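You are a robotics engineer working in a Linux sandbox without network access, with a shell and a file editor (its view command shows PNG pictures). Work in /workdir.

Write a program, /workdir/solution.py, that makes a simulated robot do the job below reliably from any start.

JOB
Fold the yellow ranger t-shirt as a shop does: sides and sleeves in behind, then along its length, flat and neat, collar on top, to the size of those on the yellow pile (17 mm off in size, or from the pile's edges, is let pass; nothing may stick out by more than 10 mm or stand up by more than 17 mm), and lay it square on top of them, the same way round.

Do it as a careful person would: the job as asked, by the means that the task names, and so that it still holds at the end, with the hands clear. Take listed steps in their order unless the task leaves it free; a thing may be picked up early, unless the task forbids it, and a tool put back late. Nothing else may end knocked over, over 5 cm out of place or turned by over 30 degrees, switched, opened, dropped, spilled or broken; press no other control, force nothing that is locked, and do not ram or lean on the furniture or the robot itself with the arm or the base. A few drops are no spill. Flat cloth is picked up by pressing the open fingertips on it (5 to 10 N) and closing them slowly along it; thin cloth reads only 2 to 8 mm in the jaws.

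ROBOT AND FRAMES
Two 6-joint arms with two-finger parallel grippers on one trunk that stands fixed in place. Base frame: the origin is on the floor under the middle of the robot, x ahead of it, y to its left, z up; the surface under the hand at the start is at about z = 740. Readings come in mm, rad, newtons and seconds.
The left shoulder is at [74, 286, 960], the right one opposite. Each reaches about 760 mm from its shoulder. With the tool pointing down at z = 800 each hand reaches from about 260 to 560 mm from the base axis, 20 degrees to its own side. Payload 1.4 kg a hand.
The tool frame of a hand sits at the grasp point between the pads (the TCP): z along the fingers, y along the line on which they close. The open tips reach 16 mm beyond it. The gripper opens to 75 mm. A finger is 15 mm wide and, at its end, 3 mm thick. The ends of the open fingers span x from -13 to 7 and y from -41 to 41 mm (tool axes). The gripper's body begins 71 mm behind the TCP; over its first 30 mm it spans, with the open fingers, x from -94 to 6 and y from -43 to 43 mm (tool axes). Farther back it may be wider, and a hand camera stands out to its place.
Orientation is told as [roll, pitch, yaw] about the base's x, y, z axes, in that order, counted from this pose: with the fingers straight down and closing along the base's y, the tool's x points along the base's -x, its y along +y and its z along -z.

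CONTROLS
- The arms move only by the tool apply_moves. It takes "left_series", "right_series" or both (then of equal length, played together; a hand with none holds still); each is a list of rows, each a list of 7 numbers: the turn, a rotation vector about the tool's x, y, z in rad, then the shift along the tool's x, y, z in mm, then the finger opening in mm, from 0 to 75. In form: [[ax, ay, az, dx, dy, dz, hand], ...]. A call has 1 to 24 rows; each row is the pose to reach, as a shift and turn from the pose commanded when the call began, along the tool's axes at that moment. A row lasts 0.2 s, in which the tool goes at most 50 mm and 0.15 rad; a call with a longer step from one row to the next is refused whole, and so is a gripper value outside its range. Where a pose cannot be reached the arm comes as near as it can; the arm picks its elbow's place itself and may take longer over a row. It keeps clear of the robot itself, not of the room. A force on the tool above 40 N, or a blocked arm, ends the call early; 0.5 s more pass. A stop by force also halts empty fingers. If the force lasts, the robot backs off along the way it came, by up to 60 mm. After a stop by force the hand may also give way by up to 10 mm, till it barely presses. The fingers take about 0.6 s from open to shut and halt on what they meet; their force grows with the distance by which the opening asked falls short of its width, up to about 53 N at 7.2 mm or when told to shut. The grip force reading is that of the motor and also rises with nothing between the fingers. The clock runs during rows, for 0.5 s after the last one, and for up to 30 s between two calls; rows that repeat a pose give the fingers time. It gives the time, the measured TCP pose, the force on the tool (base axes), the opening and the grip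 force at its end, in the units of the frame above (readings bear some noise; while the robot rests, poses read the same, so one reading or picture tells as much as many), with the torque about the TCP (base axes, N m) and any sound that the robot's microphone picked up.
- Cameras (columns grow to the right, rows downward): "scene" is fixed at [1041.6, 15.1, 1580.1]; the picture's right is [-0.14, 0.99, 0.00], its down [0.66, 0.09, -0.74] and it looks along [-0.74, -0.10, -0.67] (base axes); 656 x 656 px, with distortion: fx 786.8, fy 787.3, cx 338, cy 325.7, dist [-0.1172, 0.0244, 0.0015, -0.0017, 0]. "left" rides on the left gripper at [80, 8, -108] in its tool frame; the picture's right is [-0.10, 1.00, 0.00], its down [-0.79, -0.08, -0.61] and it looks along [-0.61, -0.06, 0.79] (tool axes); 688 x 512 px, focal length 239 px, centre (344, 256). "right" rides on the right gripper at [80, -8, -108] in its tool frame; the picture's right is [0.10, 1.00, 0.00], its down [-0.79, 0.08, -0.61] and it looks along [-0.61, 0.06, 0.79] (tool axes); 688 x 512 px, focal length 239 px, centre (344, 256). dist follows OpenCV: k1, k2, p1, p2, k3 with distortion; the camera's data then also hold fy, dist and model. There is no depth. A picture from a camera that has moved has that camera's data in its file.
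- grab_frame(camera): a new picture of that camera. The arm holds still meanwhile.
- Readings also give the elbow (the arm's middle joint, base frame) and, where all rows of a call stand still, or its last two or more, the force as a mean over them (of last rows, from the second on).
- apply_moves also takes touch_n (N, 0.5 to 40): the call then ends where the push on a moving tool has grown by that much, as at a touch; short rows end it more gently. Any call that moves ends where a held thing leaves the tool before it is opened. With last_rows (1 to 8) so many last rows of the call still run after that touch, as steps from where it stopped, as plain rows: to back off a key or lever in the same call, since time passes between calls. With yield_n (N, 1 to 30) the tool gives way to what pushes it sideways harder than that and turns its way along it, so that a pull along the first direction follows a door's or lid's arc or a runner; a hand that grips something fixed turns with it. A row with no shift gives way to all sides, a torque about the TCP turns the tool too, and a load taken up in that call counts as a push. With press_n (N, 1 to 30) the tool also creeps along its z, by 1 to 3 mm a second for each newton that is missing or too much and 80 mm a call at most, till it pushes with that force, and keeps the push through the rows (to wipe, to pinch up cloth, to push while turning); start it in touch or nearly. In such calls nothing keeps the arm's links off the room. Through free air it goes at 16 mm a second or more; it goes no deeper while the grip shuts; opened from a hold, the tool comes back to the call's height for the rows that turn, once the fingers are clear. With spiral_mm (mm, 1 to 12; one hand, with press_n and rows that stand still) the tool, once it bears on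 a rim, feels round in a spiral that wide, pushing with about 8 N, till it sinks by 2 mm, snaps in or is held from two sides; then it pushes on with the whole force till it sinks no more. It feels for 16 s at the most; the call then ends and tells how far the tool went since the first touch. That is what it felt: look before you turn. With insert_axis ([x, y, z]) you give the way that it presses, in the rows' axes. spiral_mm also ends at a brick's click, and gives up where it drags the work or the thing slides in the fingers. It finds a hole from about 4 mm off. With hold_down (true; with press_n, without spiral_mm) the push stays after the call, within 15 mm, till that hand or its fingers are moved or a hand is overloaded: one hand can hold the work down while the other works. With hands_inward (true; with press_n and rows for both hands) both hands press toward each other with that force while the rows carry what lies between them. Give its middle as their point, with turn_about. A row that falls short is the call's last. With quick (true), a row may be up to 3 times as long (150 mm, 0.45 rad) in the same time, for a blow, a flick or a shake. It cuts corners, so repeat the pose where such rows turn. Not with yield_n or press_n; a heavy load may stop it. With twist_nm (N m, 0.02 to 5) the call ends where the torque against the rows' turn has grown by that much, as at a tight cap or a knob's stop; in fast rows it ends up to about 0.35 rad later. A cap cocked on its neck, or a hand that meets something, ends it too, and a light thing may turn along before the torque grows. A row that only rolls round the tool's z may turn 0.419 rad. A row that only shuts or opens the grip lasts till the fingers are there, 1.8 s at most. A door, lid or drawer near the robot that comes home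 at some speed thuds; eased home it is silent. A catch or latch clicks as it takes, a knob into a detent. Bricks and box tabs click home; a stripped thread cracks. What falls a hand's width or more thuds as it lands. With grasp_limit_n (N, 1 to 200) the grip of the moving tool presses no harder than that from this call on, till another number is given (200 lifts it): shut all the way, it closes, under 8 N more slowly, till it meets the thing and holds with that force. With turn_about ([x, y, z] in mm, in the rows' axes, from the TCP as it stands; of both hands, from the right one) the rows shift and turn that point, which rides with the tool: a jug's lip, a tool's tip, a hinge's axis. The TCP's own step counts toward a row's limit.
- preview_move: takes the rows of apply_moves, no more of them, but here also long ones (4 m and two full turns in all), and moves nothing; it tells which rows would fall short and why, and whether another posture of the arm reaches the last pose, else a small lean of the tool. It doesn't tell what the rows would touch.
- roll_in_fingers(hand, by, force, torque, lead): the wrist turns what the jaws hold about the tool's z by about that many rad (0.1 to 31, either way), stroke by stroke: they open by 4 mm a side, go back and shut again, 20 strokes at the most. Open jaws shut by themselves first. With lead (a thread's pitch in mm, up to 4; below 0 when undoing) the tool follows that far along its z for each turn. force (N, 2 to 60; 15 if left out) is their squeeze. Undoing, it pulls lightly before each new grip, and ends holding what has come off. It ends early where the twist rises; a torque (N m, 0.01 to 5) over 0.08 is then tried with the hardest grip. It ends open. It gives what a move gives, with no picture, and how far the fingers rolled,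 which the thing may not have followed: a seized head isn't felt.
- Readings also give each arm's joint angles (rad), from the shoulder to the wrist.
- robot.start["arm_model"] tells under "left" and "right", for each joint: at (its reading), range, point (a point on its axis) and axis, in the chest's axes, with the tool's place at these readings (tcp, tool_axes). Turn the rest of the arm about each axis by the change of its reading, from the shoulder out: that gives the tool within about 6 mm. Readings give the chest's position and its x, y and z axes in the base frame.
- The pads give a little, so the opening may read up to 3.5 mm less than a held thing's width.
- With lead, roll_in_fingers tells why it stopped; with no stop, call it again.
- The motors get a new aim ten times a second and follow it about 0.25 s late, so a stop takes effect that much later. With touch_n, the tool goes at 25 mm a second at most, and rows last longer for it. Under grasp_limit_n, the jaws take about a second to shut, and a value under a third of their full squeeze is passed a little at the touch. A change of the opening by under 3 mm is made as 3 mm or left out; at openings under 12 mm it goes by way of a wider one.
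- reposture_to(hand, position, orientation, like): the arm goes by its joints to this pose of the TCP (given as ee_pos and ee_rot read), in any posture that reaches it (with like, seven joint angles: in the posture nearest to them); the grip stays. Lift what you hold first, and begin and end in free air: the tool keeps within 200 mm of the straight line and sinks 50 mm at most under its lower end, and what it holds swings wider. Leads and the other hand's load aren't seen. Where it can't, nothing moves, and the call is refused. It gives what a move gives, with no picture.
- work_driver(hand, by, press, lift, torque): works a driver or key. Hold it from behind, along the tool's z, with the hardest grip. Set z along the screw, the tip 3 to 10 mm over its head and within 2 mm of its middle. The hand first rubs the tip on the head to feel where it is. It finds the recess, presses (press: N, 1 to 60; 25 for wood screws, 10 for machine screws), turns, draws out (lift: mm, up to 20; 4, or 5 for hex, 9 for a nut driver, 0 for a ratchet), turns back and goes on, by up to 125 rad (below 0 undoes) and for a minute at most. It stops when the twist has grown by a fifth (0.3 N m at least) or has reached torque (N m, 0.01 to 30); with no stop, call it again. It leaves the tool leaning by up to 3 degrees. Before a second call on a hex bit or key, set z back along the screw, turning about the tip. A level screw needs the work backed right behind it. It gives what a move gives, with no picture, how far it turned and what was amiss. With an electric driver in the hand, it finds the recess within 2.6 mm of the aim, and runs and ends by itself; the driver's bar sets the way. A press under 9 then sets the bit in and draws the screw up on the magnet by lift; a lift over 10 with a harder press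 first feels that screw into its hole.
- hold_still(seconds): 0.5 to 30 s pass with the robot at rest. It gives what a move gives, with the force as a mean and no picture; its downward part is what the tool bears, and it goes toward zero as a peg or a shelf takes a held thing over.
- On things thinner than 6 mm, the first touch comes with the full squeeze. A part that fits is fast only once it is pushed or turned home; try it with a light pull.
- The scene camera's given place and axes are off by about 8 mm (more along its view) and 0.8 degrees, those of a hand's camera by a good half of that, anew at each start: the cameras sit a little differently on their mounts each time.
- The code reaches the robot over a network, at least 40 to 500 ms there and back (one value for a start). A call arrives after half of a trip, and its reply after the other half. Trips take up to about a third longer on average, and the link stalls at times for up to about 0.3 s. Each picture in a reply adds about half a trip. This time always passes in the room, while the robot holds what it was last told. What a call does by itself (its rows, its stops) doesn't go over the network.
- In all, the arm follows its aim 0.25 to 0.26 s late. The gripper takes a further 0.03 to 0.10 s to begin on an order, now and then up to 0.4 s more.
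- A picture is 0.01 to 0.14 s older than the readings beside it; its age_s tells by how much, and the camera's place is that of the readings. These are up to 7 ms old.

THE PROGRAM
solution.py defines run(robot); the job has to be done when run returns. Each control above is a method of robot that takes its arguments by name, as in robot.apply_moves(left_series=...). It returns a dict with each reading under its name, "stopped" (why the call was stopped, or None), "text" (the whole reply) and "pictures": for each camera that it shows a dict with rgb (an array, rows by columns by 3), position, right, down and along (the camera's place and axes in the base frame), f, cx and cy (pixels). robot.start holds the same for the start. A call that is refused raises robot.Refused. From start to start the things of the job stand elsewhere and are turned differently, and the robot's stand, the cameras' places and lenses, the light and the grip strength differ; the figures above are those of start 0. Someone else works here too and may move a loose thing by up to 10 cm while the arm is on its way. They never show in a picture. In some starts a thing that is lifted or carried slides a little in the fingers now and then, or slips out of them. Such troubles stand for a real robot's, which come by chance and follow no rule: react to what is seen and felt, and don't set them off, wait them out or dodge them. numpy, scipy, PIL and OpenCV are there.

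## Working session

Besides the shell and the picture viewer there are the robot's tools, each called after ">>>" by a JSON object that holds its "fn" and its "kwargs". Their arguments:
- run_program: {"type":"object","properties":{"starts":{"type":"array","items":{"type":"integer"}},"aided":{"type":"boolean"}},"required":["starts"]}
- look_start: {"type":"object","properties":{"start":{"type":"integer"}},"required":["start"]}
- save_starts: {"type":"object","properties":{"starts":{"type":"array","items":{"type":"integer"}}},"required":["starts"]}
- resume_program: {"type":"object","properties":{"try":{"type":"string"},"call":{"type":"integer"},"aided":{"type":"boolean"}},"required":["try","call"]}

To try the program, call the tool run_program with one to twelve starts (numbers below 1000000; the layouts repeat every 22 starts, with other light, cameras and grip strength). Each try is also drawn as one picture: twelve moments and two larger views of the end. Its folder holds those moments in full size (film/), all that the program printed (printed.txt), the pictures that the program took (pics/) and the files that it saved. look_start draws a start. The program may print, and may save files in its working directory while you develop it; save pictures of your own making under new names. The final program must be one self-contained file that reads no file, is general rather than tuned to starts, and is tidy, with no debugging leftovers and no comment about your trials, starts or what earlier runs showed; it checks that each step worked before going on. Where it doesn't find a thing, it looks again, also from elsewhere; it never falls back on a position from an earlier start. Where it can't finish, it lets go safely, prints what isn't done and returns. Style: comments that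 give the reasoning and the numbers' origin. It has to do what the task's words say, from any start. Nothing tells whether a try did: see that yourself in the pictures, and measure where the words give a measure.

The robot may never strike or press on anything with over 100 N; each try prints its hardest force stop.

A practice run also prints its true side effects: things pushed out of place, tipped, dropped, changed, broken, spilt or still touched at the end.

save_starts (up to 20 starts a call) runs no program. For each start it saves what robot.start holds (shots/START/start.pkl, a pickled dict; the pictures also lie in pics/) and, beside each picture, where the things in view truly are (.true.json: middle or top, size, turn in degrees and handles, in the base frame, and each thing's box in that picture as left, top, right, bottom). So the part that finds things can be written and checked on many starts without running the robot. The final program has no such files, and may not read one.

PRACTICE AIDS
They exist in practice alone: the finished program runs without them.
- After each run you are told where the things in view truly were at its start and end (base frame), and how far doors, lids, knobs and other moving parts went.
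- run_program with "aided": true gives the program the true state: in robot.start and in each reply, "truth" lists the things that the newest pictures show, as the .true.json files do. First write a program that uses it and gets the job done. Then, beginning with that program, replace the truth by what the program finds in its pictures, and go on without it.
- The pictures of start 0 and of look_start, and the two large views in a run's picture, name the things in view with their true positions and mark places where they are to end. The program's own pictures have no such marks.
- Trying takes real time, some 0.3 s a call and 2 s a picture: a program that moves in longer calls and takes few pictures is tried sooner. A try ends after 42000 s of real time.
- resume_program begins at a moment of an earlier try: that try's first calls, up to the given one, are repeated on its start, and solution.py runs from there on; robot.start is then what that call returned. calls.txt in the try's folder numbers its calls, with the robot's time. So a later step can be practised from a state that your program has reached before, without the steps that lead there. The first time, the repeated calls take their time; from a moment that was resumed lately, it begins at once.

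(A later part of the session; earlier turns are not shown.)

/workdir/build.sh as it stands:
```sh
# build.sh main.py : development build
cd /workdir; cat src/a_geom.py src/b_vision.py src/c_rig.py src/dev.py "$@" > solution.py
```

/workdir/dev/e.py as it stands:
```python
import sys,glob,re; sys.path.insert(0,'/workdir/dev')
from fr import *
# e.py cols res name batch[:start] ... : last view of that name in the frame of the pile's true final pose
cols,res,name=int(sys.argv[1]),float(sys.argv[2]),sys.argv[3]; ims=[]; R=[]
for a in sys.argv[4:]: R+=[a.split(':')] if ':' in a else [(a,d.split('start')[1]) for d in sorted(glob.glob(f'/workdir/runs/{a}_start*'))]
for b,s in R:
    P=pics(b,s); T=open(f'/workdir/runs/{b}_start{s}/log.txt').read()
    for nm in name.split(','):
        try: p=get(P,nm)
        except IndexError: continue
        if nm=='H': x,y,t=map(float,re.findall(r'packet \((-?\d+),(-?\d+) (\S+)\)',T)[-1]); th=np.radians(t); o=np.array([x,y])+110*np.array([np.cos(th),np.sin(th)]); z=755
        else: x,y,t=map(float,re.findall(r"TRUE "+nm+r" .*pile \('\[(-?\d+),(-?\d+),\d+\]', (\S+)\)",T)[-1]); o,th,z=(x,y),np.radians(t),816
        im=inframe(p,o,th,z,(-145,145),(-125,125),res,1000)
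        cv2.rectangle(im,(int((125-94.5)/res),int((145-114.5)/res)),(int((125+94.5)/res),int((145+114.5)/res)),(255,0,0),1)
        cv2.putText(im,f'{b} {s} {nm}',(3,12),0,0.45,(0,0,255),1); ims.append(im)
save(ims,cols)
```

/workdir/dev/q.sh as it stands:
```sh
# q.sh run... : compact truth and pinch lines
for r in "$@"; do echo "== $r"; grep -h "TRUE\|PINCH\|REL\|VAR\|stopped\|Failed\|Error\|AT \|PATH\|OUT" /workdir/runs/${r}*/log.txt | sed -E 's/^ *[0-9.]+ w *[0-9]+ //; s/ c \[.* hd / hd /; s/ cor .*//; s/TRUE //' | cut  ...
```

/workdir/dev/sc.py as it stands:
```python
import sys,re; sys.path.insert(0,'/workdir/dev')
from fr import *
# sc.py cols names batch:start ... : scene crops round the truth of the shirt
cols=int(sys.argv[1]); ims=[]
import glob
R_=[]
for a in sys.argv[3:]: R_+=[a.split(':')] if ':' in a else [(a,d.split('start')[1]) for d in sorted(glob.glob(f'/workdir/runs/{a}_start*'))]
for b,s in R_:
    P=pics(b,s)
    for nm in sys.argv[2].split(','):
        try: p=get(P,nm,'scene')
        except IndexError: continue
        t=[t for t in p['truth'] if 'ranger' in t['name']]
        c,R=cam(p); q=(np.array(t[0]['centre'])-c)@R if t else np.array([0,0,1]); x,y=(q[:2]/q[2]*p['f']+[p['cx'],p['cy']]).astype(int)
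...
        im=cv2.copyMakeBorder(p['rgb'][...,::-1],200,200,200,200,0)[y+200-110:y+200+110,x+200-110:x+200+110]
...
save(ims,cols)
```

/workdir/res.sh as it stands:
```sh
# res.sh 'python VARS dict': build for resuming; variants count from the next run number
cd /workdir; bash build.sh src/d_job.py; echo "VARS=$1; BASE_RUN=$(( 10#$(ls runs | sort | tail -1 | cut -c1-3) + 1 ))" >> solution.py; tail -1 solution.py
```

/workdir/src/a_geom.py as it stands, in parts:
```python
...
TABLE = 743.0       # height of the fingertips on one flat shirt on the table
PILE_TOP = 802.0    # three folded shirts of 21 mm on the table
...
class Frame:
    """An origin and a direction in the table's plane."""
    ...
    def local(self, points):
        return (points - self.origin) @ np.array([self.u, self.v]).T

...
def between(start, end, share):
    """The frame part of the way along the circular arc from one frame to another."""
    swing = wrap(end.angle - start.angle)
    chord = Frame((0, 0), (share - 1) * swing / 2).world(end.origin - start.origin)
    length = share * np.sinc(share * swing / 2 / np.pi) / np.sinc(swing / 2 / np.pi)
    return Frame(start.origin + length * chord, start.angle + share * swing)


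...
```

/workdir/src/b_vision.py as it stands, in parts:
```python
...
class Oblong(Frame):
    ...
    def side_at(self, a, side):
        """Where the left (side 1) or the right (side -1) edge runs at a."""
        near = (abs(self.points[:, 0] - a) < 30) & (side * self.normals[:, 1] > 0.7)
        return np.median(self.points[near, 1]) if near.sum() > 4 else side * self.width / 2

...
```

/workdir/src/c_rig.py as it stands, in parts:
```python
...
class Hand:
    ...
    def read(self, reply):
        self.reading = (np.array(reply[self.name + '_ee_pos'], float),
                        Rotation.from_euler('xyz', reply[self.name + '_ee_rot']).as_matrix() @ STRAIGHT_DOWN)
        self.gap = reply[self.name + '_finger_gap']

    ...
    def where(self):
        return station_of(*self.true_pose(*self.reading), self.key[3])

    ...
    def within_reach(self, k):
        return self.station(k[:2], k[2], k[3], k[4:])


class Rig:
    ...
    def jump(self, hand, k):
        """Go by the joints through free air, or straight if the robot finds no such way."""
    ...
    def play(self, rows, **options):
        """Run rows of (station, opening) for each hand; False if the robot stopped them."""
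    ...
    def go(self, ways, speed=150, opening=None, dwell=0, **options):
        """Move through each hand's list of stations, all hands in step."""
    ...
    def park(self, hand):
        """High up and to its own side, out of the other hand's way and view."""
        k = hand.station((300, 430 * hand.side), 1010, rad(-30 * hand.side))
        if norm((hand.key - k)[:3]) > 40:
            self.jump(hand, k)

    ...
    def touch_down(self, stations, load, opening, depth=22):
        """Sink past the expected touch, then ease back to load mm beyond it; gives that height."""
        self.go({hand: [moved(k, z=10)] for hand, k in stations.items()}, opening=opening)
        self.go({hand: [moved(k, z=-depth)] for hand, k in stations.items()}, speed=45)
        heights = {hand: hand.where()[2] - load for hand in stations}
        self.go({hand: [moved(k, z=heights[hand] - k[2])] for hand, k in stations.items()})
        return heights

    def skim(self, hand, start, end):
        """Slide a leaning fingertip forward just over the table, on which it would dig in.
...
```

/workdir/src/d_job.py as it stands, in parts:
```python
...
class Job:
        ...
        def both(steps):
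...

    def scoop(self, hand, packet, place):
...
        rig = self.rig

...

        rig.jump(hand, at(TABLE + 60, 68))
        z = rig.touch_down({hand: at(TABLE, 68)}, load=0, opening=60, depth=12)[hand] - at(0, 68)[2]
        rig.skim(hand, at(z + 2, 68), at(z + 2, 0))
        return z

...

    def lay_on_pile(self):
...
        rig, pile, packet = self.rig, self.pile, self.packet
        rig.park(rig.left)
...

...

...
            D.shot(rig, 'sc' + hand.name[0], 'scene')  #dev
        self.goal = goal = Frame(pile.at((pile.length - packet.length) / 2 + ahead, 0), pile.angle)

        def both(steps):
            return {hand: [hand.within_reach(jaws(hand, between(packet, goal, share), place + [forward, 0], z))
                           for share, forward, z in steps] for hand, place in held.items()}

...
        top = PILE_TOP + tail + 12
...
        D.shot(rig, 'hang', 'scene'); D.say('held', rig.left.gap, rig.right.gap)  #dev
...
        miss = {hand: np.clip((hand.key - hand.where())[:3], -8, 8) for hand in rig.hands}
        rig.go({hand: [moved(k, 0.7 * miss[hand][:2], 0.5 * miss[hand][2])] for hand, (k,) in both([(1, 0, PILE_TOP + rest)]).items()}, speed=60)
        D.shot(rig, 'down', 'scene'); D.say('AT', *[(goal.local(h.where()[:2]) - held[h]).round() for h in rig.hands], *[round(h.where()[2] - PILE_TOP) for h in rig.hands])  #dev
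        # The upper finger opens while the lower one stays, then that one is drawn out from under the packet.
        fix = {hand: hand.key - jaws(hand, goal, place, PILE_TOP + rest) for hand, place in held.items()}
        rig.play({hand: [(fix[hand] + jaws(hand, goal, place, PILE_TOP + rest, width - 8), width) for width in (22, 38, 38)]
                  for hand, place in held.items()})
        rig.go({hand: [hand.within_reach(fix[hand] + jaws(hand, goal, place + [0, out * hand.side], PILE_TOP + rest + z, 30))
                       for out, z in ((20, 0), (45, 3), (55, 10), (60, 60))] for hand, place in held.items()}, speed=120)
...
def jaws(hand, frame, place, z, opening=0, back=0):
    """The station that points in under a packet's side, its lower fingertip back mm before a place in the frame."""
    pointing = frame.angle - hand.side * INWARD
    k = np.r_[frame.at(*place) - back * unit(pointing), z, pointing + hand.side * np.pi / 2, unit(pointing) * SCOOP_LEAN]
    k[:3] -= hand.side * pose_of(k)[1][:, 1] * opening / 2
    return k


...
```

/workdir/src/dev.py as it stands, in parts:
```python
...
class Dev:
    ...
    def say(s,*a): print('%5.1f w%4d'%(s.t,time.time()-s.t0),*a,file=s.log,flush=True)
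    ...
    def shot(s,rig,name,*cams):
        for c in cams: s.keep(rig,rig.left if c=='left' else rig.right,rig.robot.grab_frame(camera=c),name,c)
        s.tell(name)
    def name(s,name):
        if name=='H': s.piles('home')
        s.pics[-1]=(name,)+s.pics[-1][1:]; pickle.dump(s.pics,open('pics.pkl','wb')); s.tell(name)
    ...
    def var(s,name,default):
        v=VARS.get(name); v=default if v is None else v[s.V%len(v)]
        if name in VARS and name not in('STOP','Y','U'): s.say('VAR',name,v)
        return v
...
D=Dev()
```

```bash
cd /workdir; bash dev/q.sh 038; cat > dev/both.sh <<'E'
# both.sh scene-names top-names run:start
cd /workdir; n=$(echo $1 | tr ',' '\n' | wc -l); python dev/sc.py $n $1 $3; cp dev/m.png dev/m1.png; python dev/e.py 4 0.85 $2 $3; python -c "
import cv2,numpy as np
a,b=cv2.imread('dev/m1.png'),cv2.imread('dev/m.png'); a=cv2.resize(a,(b.shape[1],a.shape[0]*b.shape[1]//a.shape[1]),interpolation=cv2.INTER_AREA); cv2.imwrite('dev/m.png',np.vstack([a,b]))"
E
bash dev/both.sh scl,lift,hang,half H,one,pat 038:4282
```

```text
== 038
H top 781.0 hd 4.1 sides [210,188,173,190]
scoop/skim | r 386,-10,765 e 1,-2,4 F 0,0,0 g 59.8 stopped in row 2 (right hand): the force on the tool changed by as muc 
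PINCH right T op 60 gap 7.0
AT [ 39. -61.] plan [ 34. -68.]
scr top 781.0 hd 4.5 sides [192,190,173,180]
PINCH left T op 60 gap 7.3
AT [39. 69.] plan [34. 73.]
scl top 781.0 hd 4.0 sides [191,190,161,178]
lift top 869.0 hd -1.6 sides [146,176,144,178]
hang top 1032.0 hd 14.5 sides [98,213,83,160]
half top 914.0 hd 7.3 sides [135,205,113,179]
down top 840.0 hd 4.5 sides [179,223,176,181]
AT [ 4. -3.] [2. 1.] 21 16
one top 837.0 hd 3.8 sides [193,223,187,180]
REL nose [16.  4.] neck [229.   3.] turn -2.2 size 189 202 top 837.0
pat top 832.0 hd 4.1 sides [195,225,188,180]
REL nose [14.  3.] neck [228.   4.] turn -1.9 size 190 203 top 832.0
end top 832.0 hd 4.1 sides [195,225,188,180]
REL nose [14.  3.] neck [228.   4.] turn -1.9 size 190 203 top 832.0Traceback (most recent call last):
  File "/workdir/dev/sc.py", line 16, in <module>
    im=cv2.resize(im,None,fx=1.4,fy=1.4,interpolation=cv2.INTER_CUBIC); im=np.clip(im*1.5,0,255).astype(np.uint8); cv2.putText(im,f'{b} {s} {nm}',(3,12),0,0.45,(0,0,255),1); ims.append(im)
cv2.error: OpenCV(4.12.0) /io/opencv/modules/imgproc/src/resize.cpp:4208: error: (-215:Assertion failed) !ssize.empty() in function 'resize'
```

View /workdir/dev/m.png

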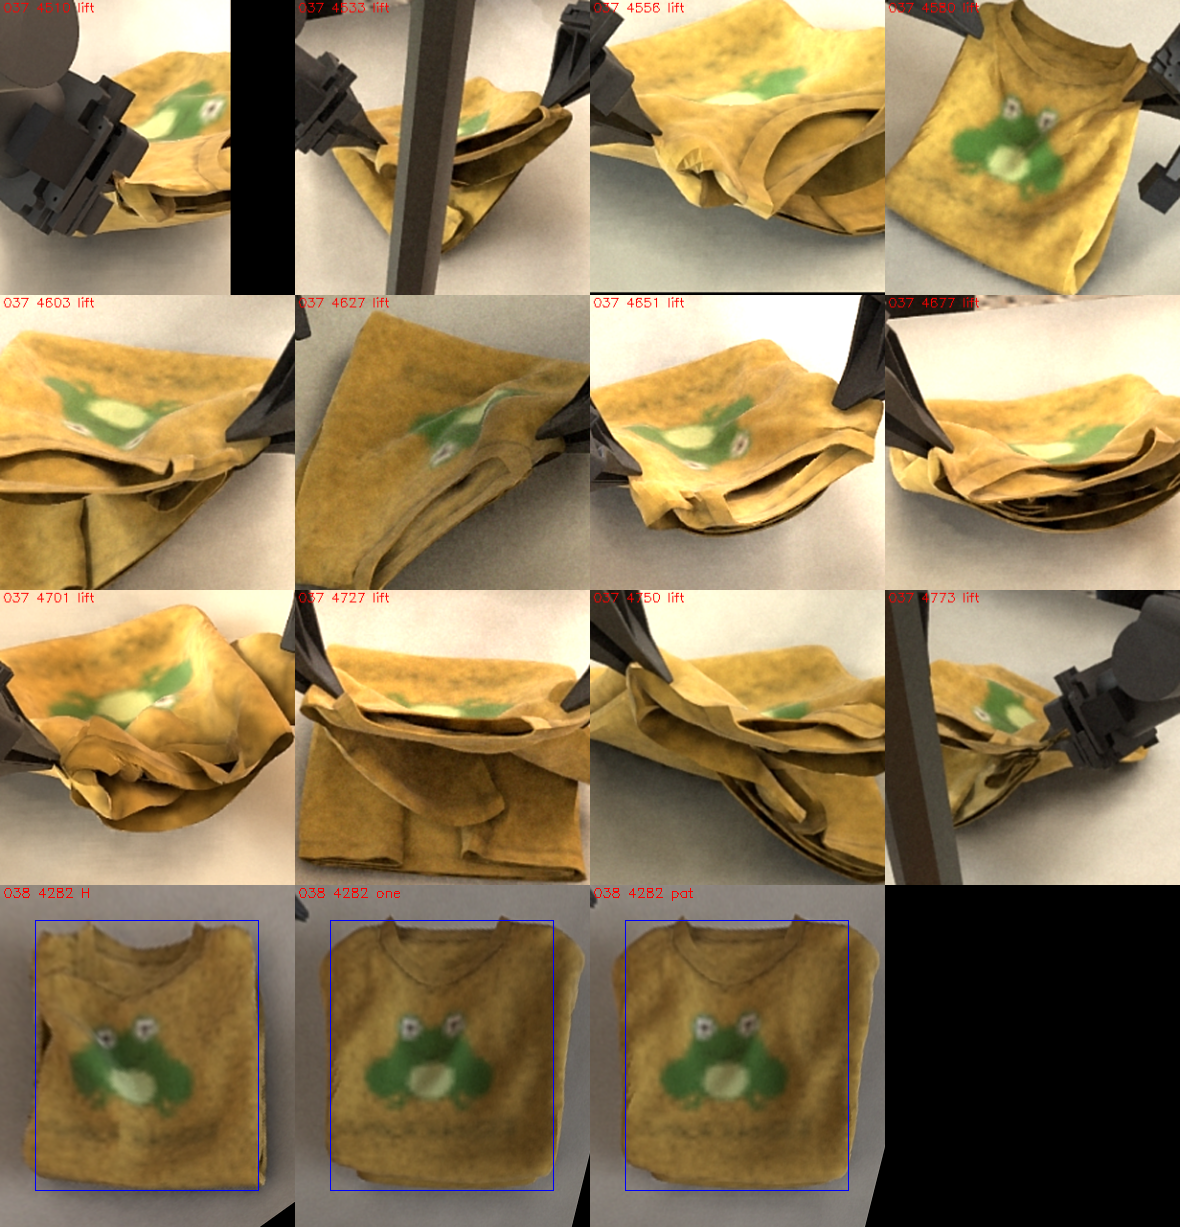

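```bash
cd /workdir && cp src/d_job.py src/d_job_038.py && python - <<'E'
s=open('src/d_job.py').read()
i=s.index("    def scoop(self"); j=s.index("        miss = {hand: np.clip((hand.key - hand.where())[:3], -8, 8) for hand in rig.hands}")
new='''    def scoop(self, hand, packet, place):
        """Slide the lower finger under a corner of the packet's fold; gives the table's height as that hand reads it."""
        rig = self.rig

        def at(z, back):
            return hand.within_reach(jaws(hand, packet, place, z, 60, back))

        rig.jump(hand, at(TABLE + 60, 68))
        z = rig.touch_down({hand: at(TABLE, 68)}, load=0, opening=60, depth=12)[hand] - at(0, 68)[2]
        rig.skim(hand, at(z + 2, 68), at(z + 2, 0))
        return z

    def clamp(self, hand, packet, place, z):
        """Shut the jaws onto the lower finger; gives the place that is held."""
        self.rig.play({hand: [(hand.within_reach(jaws(hand, packet, place, z + (60 - width) * 0.1, width)), width) for width in (50, 40, 30, 18, 0, 0)]})
        D.say('PINCH', hand.name, 'T op 60 gap', hand.gap); D.say('AT', packet.local(hand.where()[:2]).round(), round(hand.where()[2]), 'plan', place.round())  #dev
        return packet.local(hand.where()[:2])

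    def lay_on_pile(self):
        """Hang the packet from its sides, and draw it down onto the pile."""
        rig, pile, packet = self.rig, self.pile, self.packet
        rig.park(rig.left)
        a, inset, rest, taut, ahead = D.var('T', (90, 32, 10, 4, 4))
        held, table = {}, {}

        def side(hand, a):
            return np.array([a, packet.side_at(a, hand.side) - inset * hand.side])

        table[rig.right] = self.scoop(rig.right, packet, side(rig.right, 34))
        self.clamp(rig.right, packet, side(rig.right, 34), table[rig.right] - 3)
        table[rig.left] = self.scoop(rig.left, packet, side(rig.left, 34))
        for hand in rig.left, rig.right:
            z = table[hand] + 8
            rig.play({hand: [(hand.within_reach(jaws(hand, packet, side(hand, 34), z, width)), width) for width in ((20, 35, 50) if hand.gap < 20 else (55, 50))]})
            rig.go({hand: [hand.within_reach(jaws(hand, packet, side(hand, a), z, 50))]}, speed=80)
            held[hand] = self.clamp(hand, packet, side(hand, a), z - 6) + [0, taut * hand.side]
            D.shot(rig, 'sc' + hand.name[0], 'scene')  #dev
        self.goal = goal = Frame(pile.at((pile.length - packet.length) / 2 + ahead, 0), pile.angle)

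        def both(steps):
            return {hand: [hand.within_reach(jaws(hand, between(packet, goal, share), place + [forward, 0], z))
                           for share, forward, z in steps] for hand, place in held.items()}

        way, tail = (1, 228 - a) if a < 120 else (-1, a)
        top = PILE_TOP + tail + 12
        rig.go(both([(0, 0, TABLE + 25), (0, 15 * way, TABLE + 100)]), speed=130); D.shot(rig, 'lift', 'scene')  #dev
        rig.go(both([(0, 0.4 * tail * way, top), (0.33, 0.5 * tail * way, top), (0.67, 0.6 * tail * way, top), (1, (tail - 43) * way, top)]), speed=130, dwell=2)
        D.shot(rig, 'hang', 'scene'); D.say('held', rig.left.gap, rig.right.gap)  #dev
        rig.go(both([(1, (tail - 43) * way * s, PILE_TOP + rest + 8 + (tail - 45) * s) for s in (0.95, 0.75, 0.5, 0.25, 0.1)]), speed=100)
'''
s=s[:i]+new+s[j:]
open('src/d_job.py','w').write(s)
s=open('dev/sc.py').read()
s=s.replace("        im=cv2.copyMakeBorder","        x,y=np.clip([x,y],20,636)\n        im=cv2.copyMakeBorder")
open('dev/sc.py','w').write(s)
E
bash res.sh "{'T':[(90,32,10,4,4),(150,32,10,4,12)]}"
```

```text
VARS={'T':[(90,32,10,4,4),(150,32,10,4,12)]}; BASE_RUN=39
```

>>> {"fn": "resume_program", "kwargs": {"try": "028_start4282", "call": 91, "aided": true}}

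```text
start 4282: the program ran to its end; ended at 224 s after 58 calls; force stops 0; side effects: none; picture: runs/039_start4282/film.png
truly, at the start (base frame, mm): yellow ranger t-shirt middle [537.0, 94.0, 742.0], its own corners (two of the hem, then the upper outer ends) [[278.0, 213.0, 742.0], [342.0, -114.0, 742.0], [698.0, -132.0, 743.0], [601.0, 364.0, 743.0]], the middle of its top edge [736.0, 133.0, 742.0], 100% lying open; folded yellow t-shirt middle [400.0, -286.0, 792.0], turned -84.0 degrees; folded yellow t-shirt middle [412.0, -282.0, 771.0], turned -83.0 degrees; folded yellow t-shirt middle [406.0, -279.0, 750.0], turned -86.0 degrees
truly, at the end (base frame, mm): yellow ranger t-shirt middle [418.0, -271.0, 814.0], its own corners (two of the hem, then the upper outer ends) [[494.0, -227.0, 804.0], [483.0, -325.0, 806.0], [464.0, -273.0, 808.0], [476.0, -301.0, 816.0]], the middle of its top edge [520.0, -274.0, 780.0], 28% lying open; folded yellow t-shirt middle [388.0, -266.0, 792.0], turned -90.0 degrees; folded yellow t-shirt middle [412.0, -282.0, 771.0], turned -83.0 degrees; folded yellow t-shirt middle [406.0, -279.0, 750.0], turned -86.0 degrees
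```

>>> {"fn": "resume_program", "kwargs": {"try": "028_start4282", "call": 91, "aided": true}}

```text
start 4282: the program ran to its end; ended at 227 s after 58 calls; force stops 0; side effects: none; picture: runs/040_start4282/film.png
truly, at the start (base frame, mm): yellow ranger t-shirt middle [537.0, 94.0, 742.0], its own corners (two of the hem, then the upper outer ends) [[278.0, 213.0, 742.0], [342.0, -114.0, 742.0], [698.0, -132.0, 743.0], [601.0, 364.0, 743.0]], the middle of its top edge [736.0, 133.0, 742.0], 100% lying open; folded yellow t-shirt middle [400.0, -286.0, 792.0], turned -84.0 degrees; folded yellow t-shirt middle [412.0, -282.0, 771.0], turned -83.0 degrees; folded yellow t-shirt middle [406.0, -279.0, 750.0], turned -86.0 degrees
truly, at the end (base frame, mm): yellow ranger t-shirt middle [434.0, -308.0, 821.0], its own corners (two of the hem, then the upper outer ends) [[358.0, -263.0, 805.0], [386.0, -355.0, 804.0], [432.0, -308.0, 806.0], [507.0, -339.0, 825.0]], the middle of its top edge [431.0, -327.0, 804.0], 21% lying open; folded yellow t-shirt middle [401.0, -281.0, 792.0], turned -82.0 degrees; folded yellow t-shirt middle [412.0, -281.0, 771.0], turned -83.0 degrees; folded yellow t-shirt middle [406.0, -279.0, 750.0], turned -86.0 degrees
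```

```bash
cd /workdir; bash dev/q.sh 039 040 | grep -v "^end\|^AT \[.*plan"; bash dev/both.sh scl,scr,lift,hang one,pat "039:4282 040:4282"
```

```text
== 039
H top 781.0 hd 4.1 sides [210,188,173,190]
VAR T (90, 32, 10, 4, 4)
scoop/skim | r 387,-9,765 e -6,-12,4 F 0,0,-1 g 59.8 stopped in row 2 (right hand): the force on the tool changed by as muc 
PINCH right T op 60 gap 6.6
PINCH left T op 60 gap 7.3
scl top 780.0 hd -9.0 sides [194,188,142,175]
PINCH right T op 60 gap 7.0
scr top 782.0 hd 2.1 sides [172,187,152,166]
lift top 862.0 hd 3.9 sides [157,189,123,169]
hang top 985.0 hd 8.7 sides [114,206,90,169]
down top 846.0 hd 5.4 sides [170,208,159,173]
AT [ 5. -1.] [2. 1.] 21 14
one top 844.0 hd -2.4 sides [184,204,169,185]
REL nose [57. -3.] neck [243.  -9.] turn -2.4 size 177 195 top 844.0
pat top 837.0 hd -1.5 sides [190,199,173,185]
REL nose [54. -3.] neck [243.  -8.] turn -1.5 size 182 192 top 837.0
REL nose [54. -3.] neck [243.  -8.] turn -1.5 size 182 192 top 837.0
== 040
H top 781.0 hd 4.1 sides [210,188,173,190]
VAR T (150, 32, 10, 4, 12)
scoop/skim | r 386,-11,765 e -7,-14,3 F 1,0,0 g 59.8 stopped in row 2 (right hand): the force on the tool changed by as muc 
PINCH right T op 60 gap 7.0
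PINCH left T op 60 gap 1.8
scl top 781.0 hd -18.6 sides [190,182,150,170]
PINCH right T op 60 gap 8.8
scr top 786.0 hd 18.5 sides [159,192,146,146]
lift top 867.0 hd 17.3 sides [133,201,127,151]
hang top 993.0 hd 27.8 sides [122,200,97,152]
down top 856.0 hd 13.6 sides [127,179,134,197]
AT [-2. -2.] [-2.  3.] 18 19
one top 857.0 hd 16.8 sides [129,186,143,196]
REL nose [ 62. -38.] neck [134. -50.] turn 8.8 size 133 191 top 857.0
pat top 855.0 hd 16.4 sides [131,186,143,195]
REL nose [ 61. -38.] neck [134. -50.] turn 8.4 size 134 191 top 855.0
REL nose [ 61. -38.] neck [134. -50.] turn 8.4 size 134 191 top 855.0
```

View /workdir/dev/m.png

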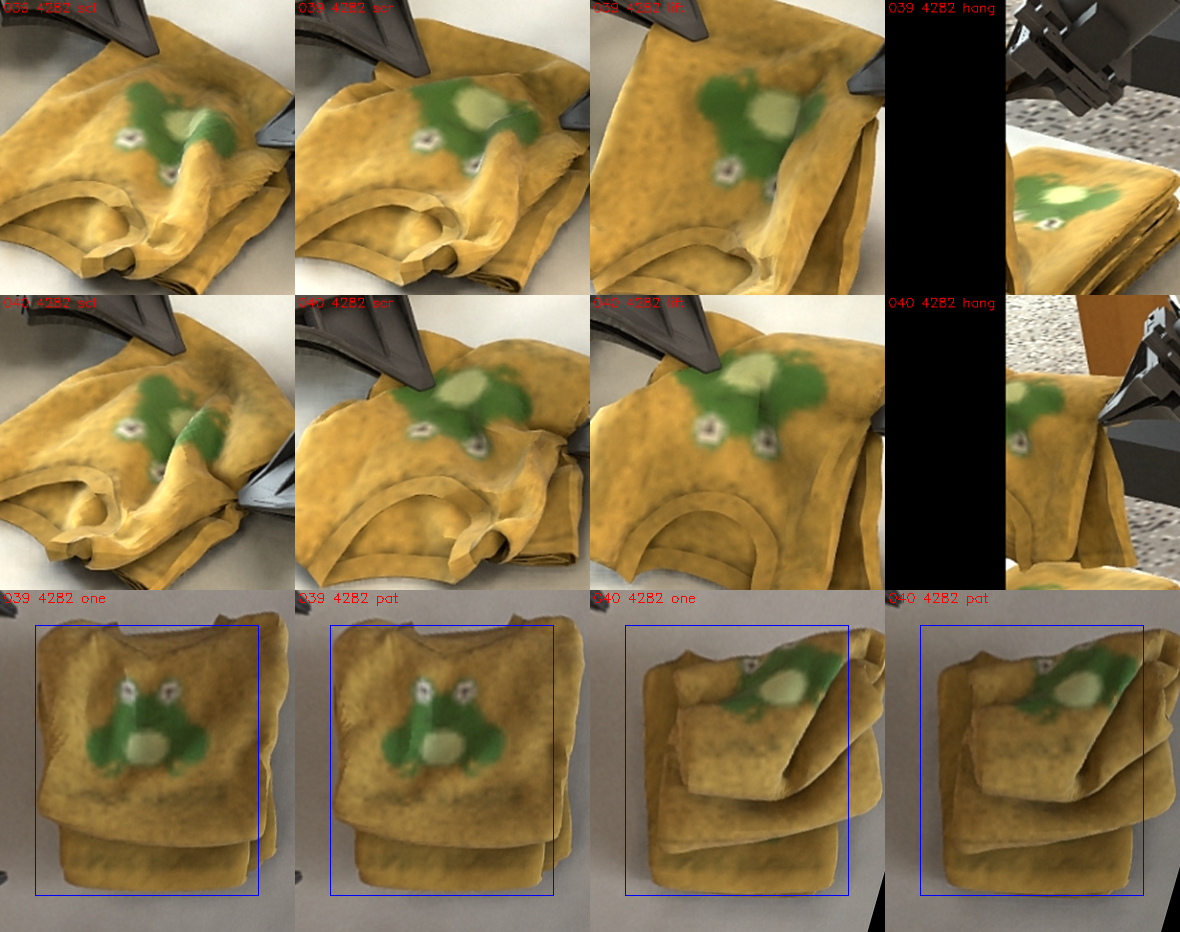

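```bash
cd /workdir; ls; ls src dev; wc -l src/*.py; ls runs 2>/dev/null | tail -5
```

```text
build.sh
callno.sh
dev
pics
res.sh
runs
shots
solution.py
src
start0
dev:
S.py
all2_left.png
all2_right.png
all_left.png
all_right.png
all_scene.png
back.py
both.sh
cal.pkl
crop.py
d_job_020.py
dock.py
e.py
exp1.py
exp2.py
exp3.py
exp4.py
exp5.py
exp5a.py
exp6.py
fake.py
fr.py
glob1.py
glob2.py
glob3.py
gs.py
hm.py
hw.py
kin.py
lay.py
ld.py
lg.sh
lib0.py
lib1.py
load.py
m.png
m1.png
m2.png
m3.png
mont.py
ortho.py
plan.py
q.sh
r.py
reach2.py
reach3.py
reach4.py
s.py
sc.py
src_err.py
st.py
stiff.py
sum.sh
t1.py
t2.py
t3.py
t4.py
t5.py
t6.py
t7.py
t8.py
tab.py
tab2.py
tab3.py
tr.sh
vis.py

src:
a_geom.py
b_vision.py
c_rig.py
d_job.py
d_job_024.py
d_job_026.py
d_job_027.py
d_job_028.py
d_job_032.py
d_job_035.py
d_job_037.py
d_job_038.py
dev.py
hybrid.py
look_test.py
prev_test.py
push_test.py
stiff_test.py
   172 src/a_geom.py
   263 src/b_vision.py
   282 src/c_rig.py
   459 src/d_job.py
   387 src/d_job_024.py
   412 src/d_job_026.py
   458 src/d_job_027.py
   452 src/d_job_028.py
   452 src/d_job_032.py
   458 src/d_job_035.py
   446 src/d_job_037.py
   447 src/d_job_038.py
    82 src/dev.py
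    96 src/hybrid.py
    16 src/look_test.py
    14 src/prev_test.py
   458 src/push_test.py
   454 src/stiff_test.py
  5808 total
037_start4750
037_start4773
038_start4282
039_start4282
040_start4282
```

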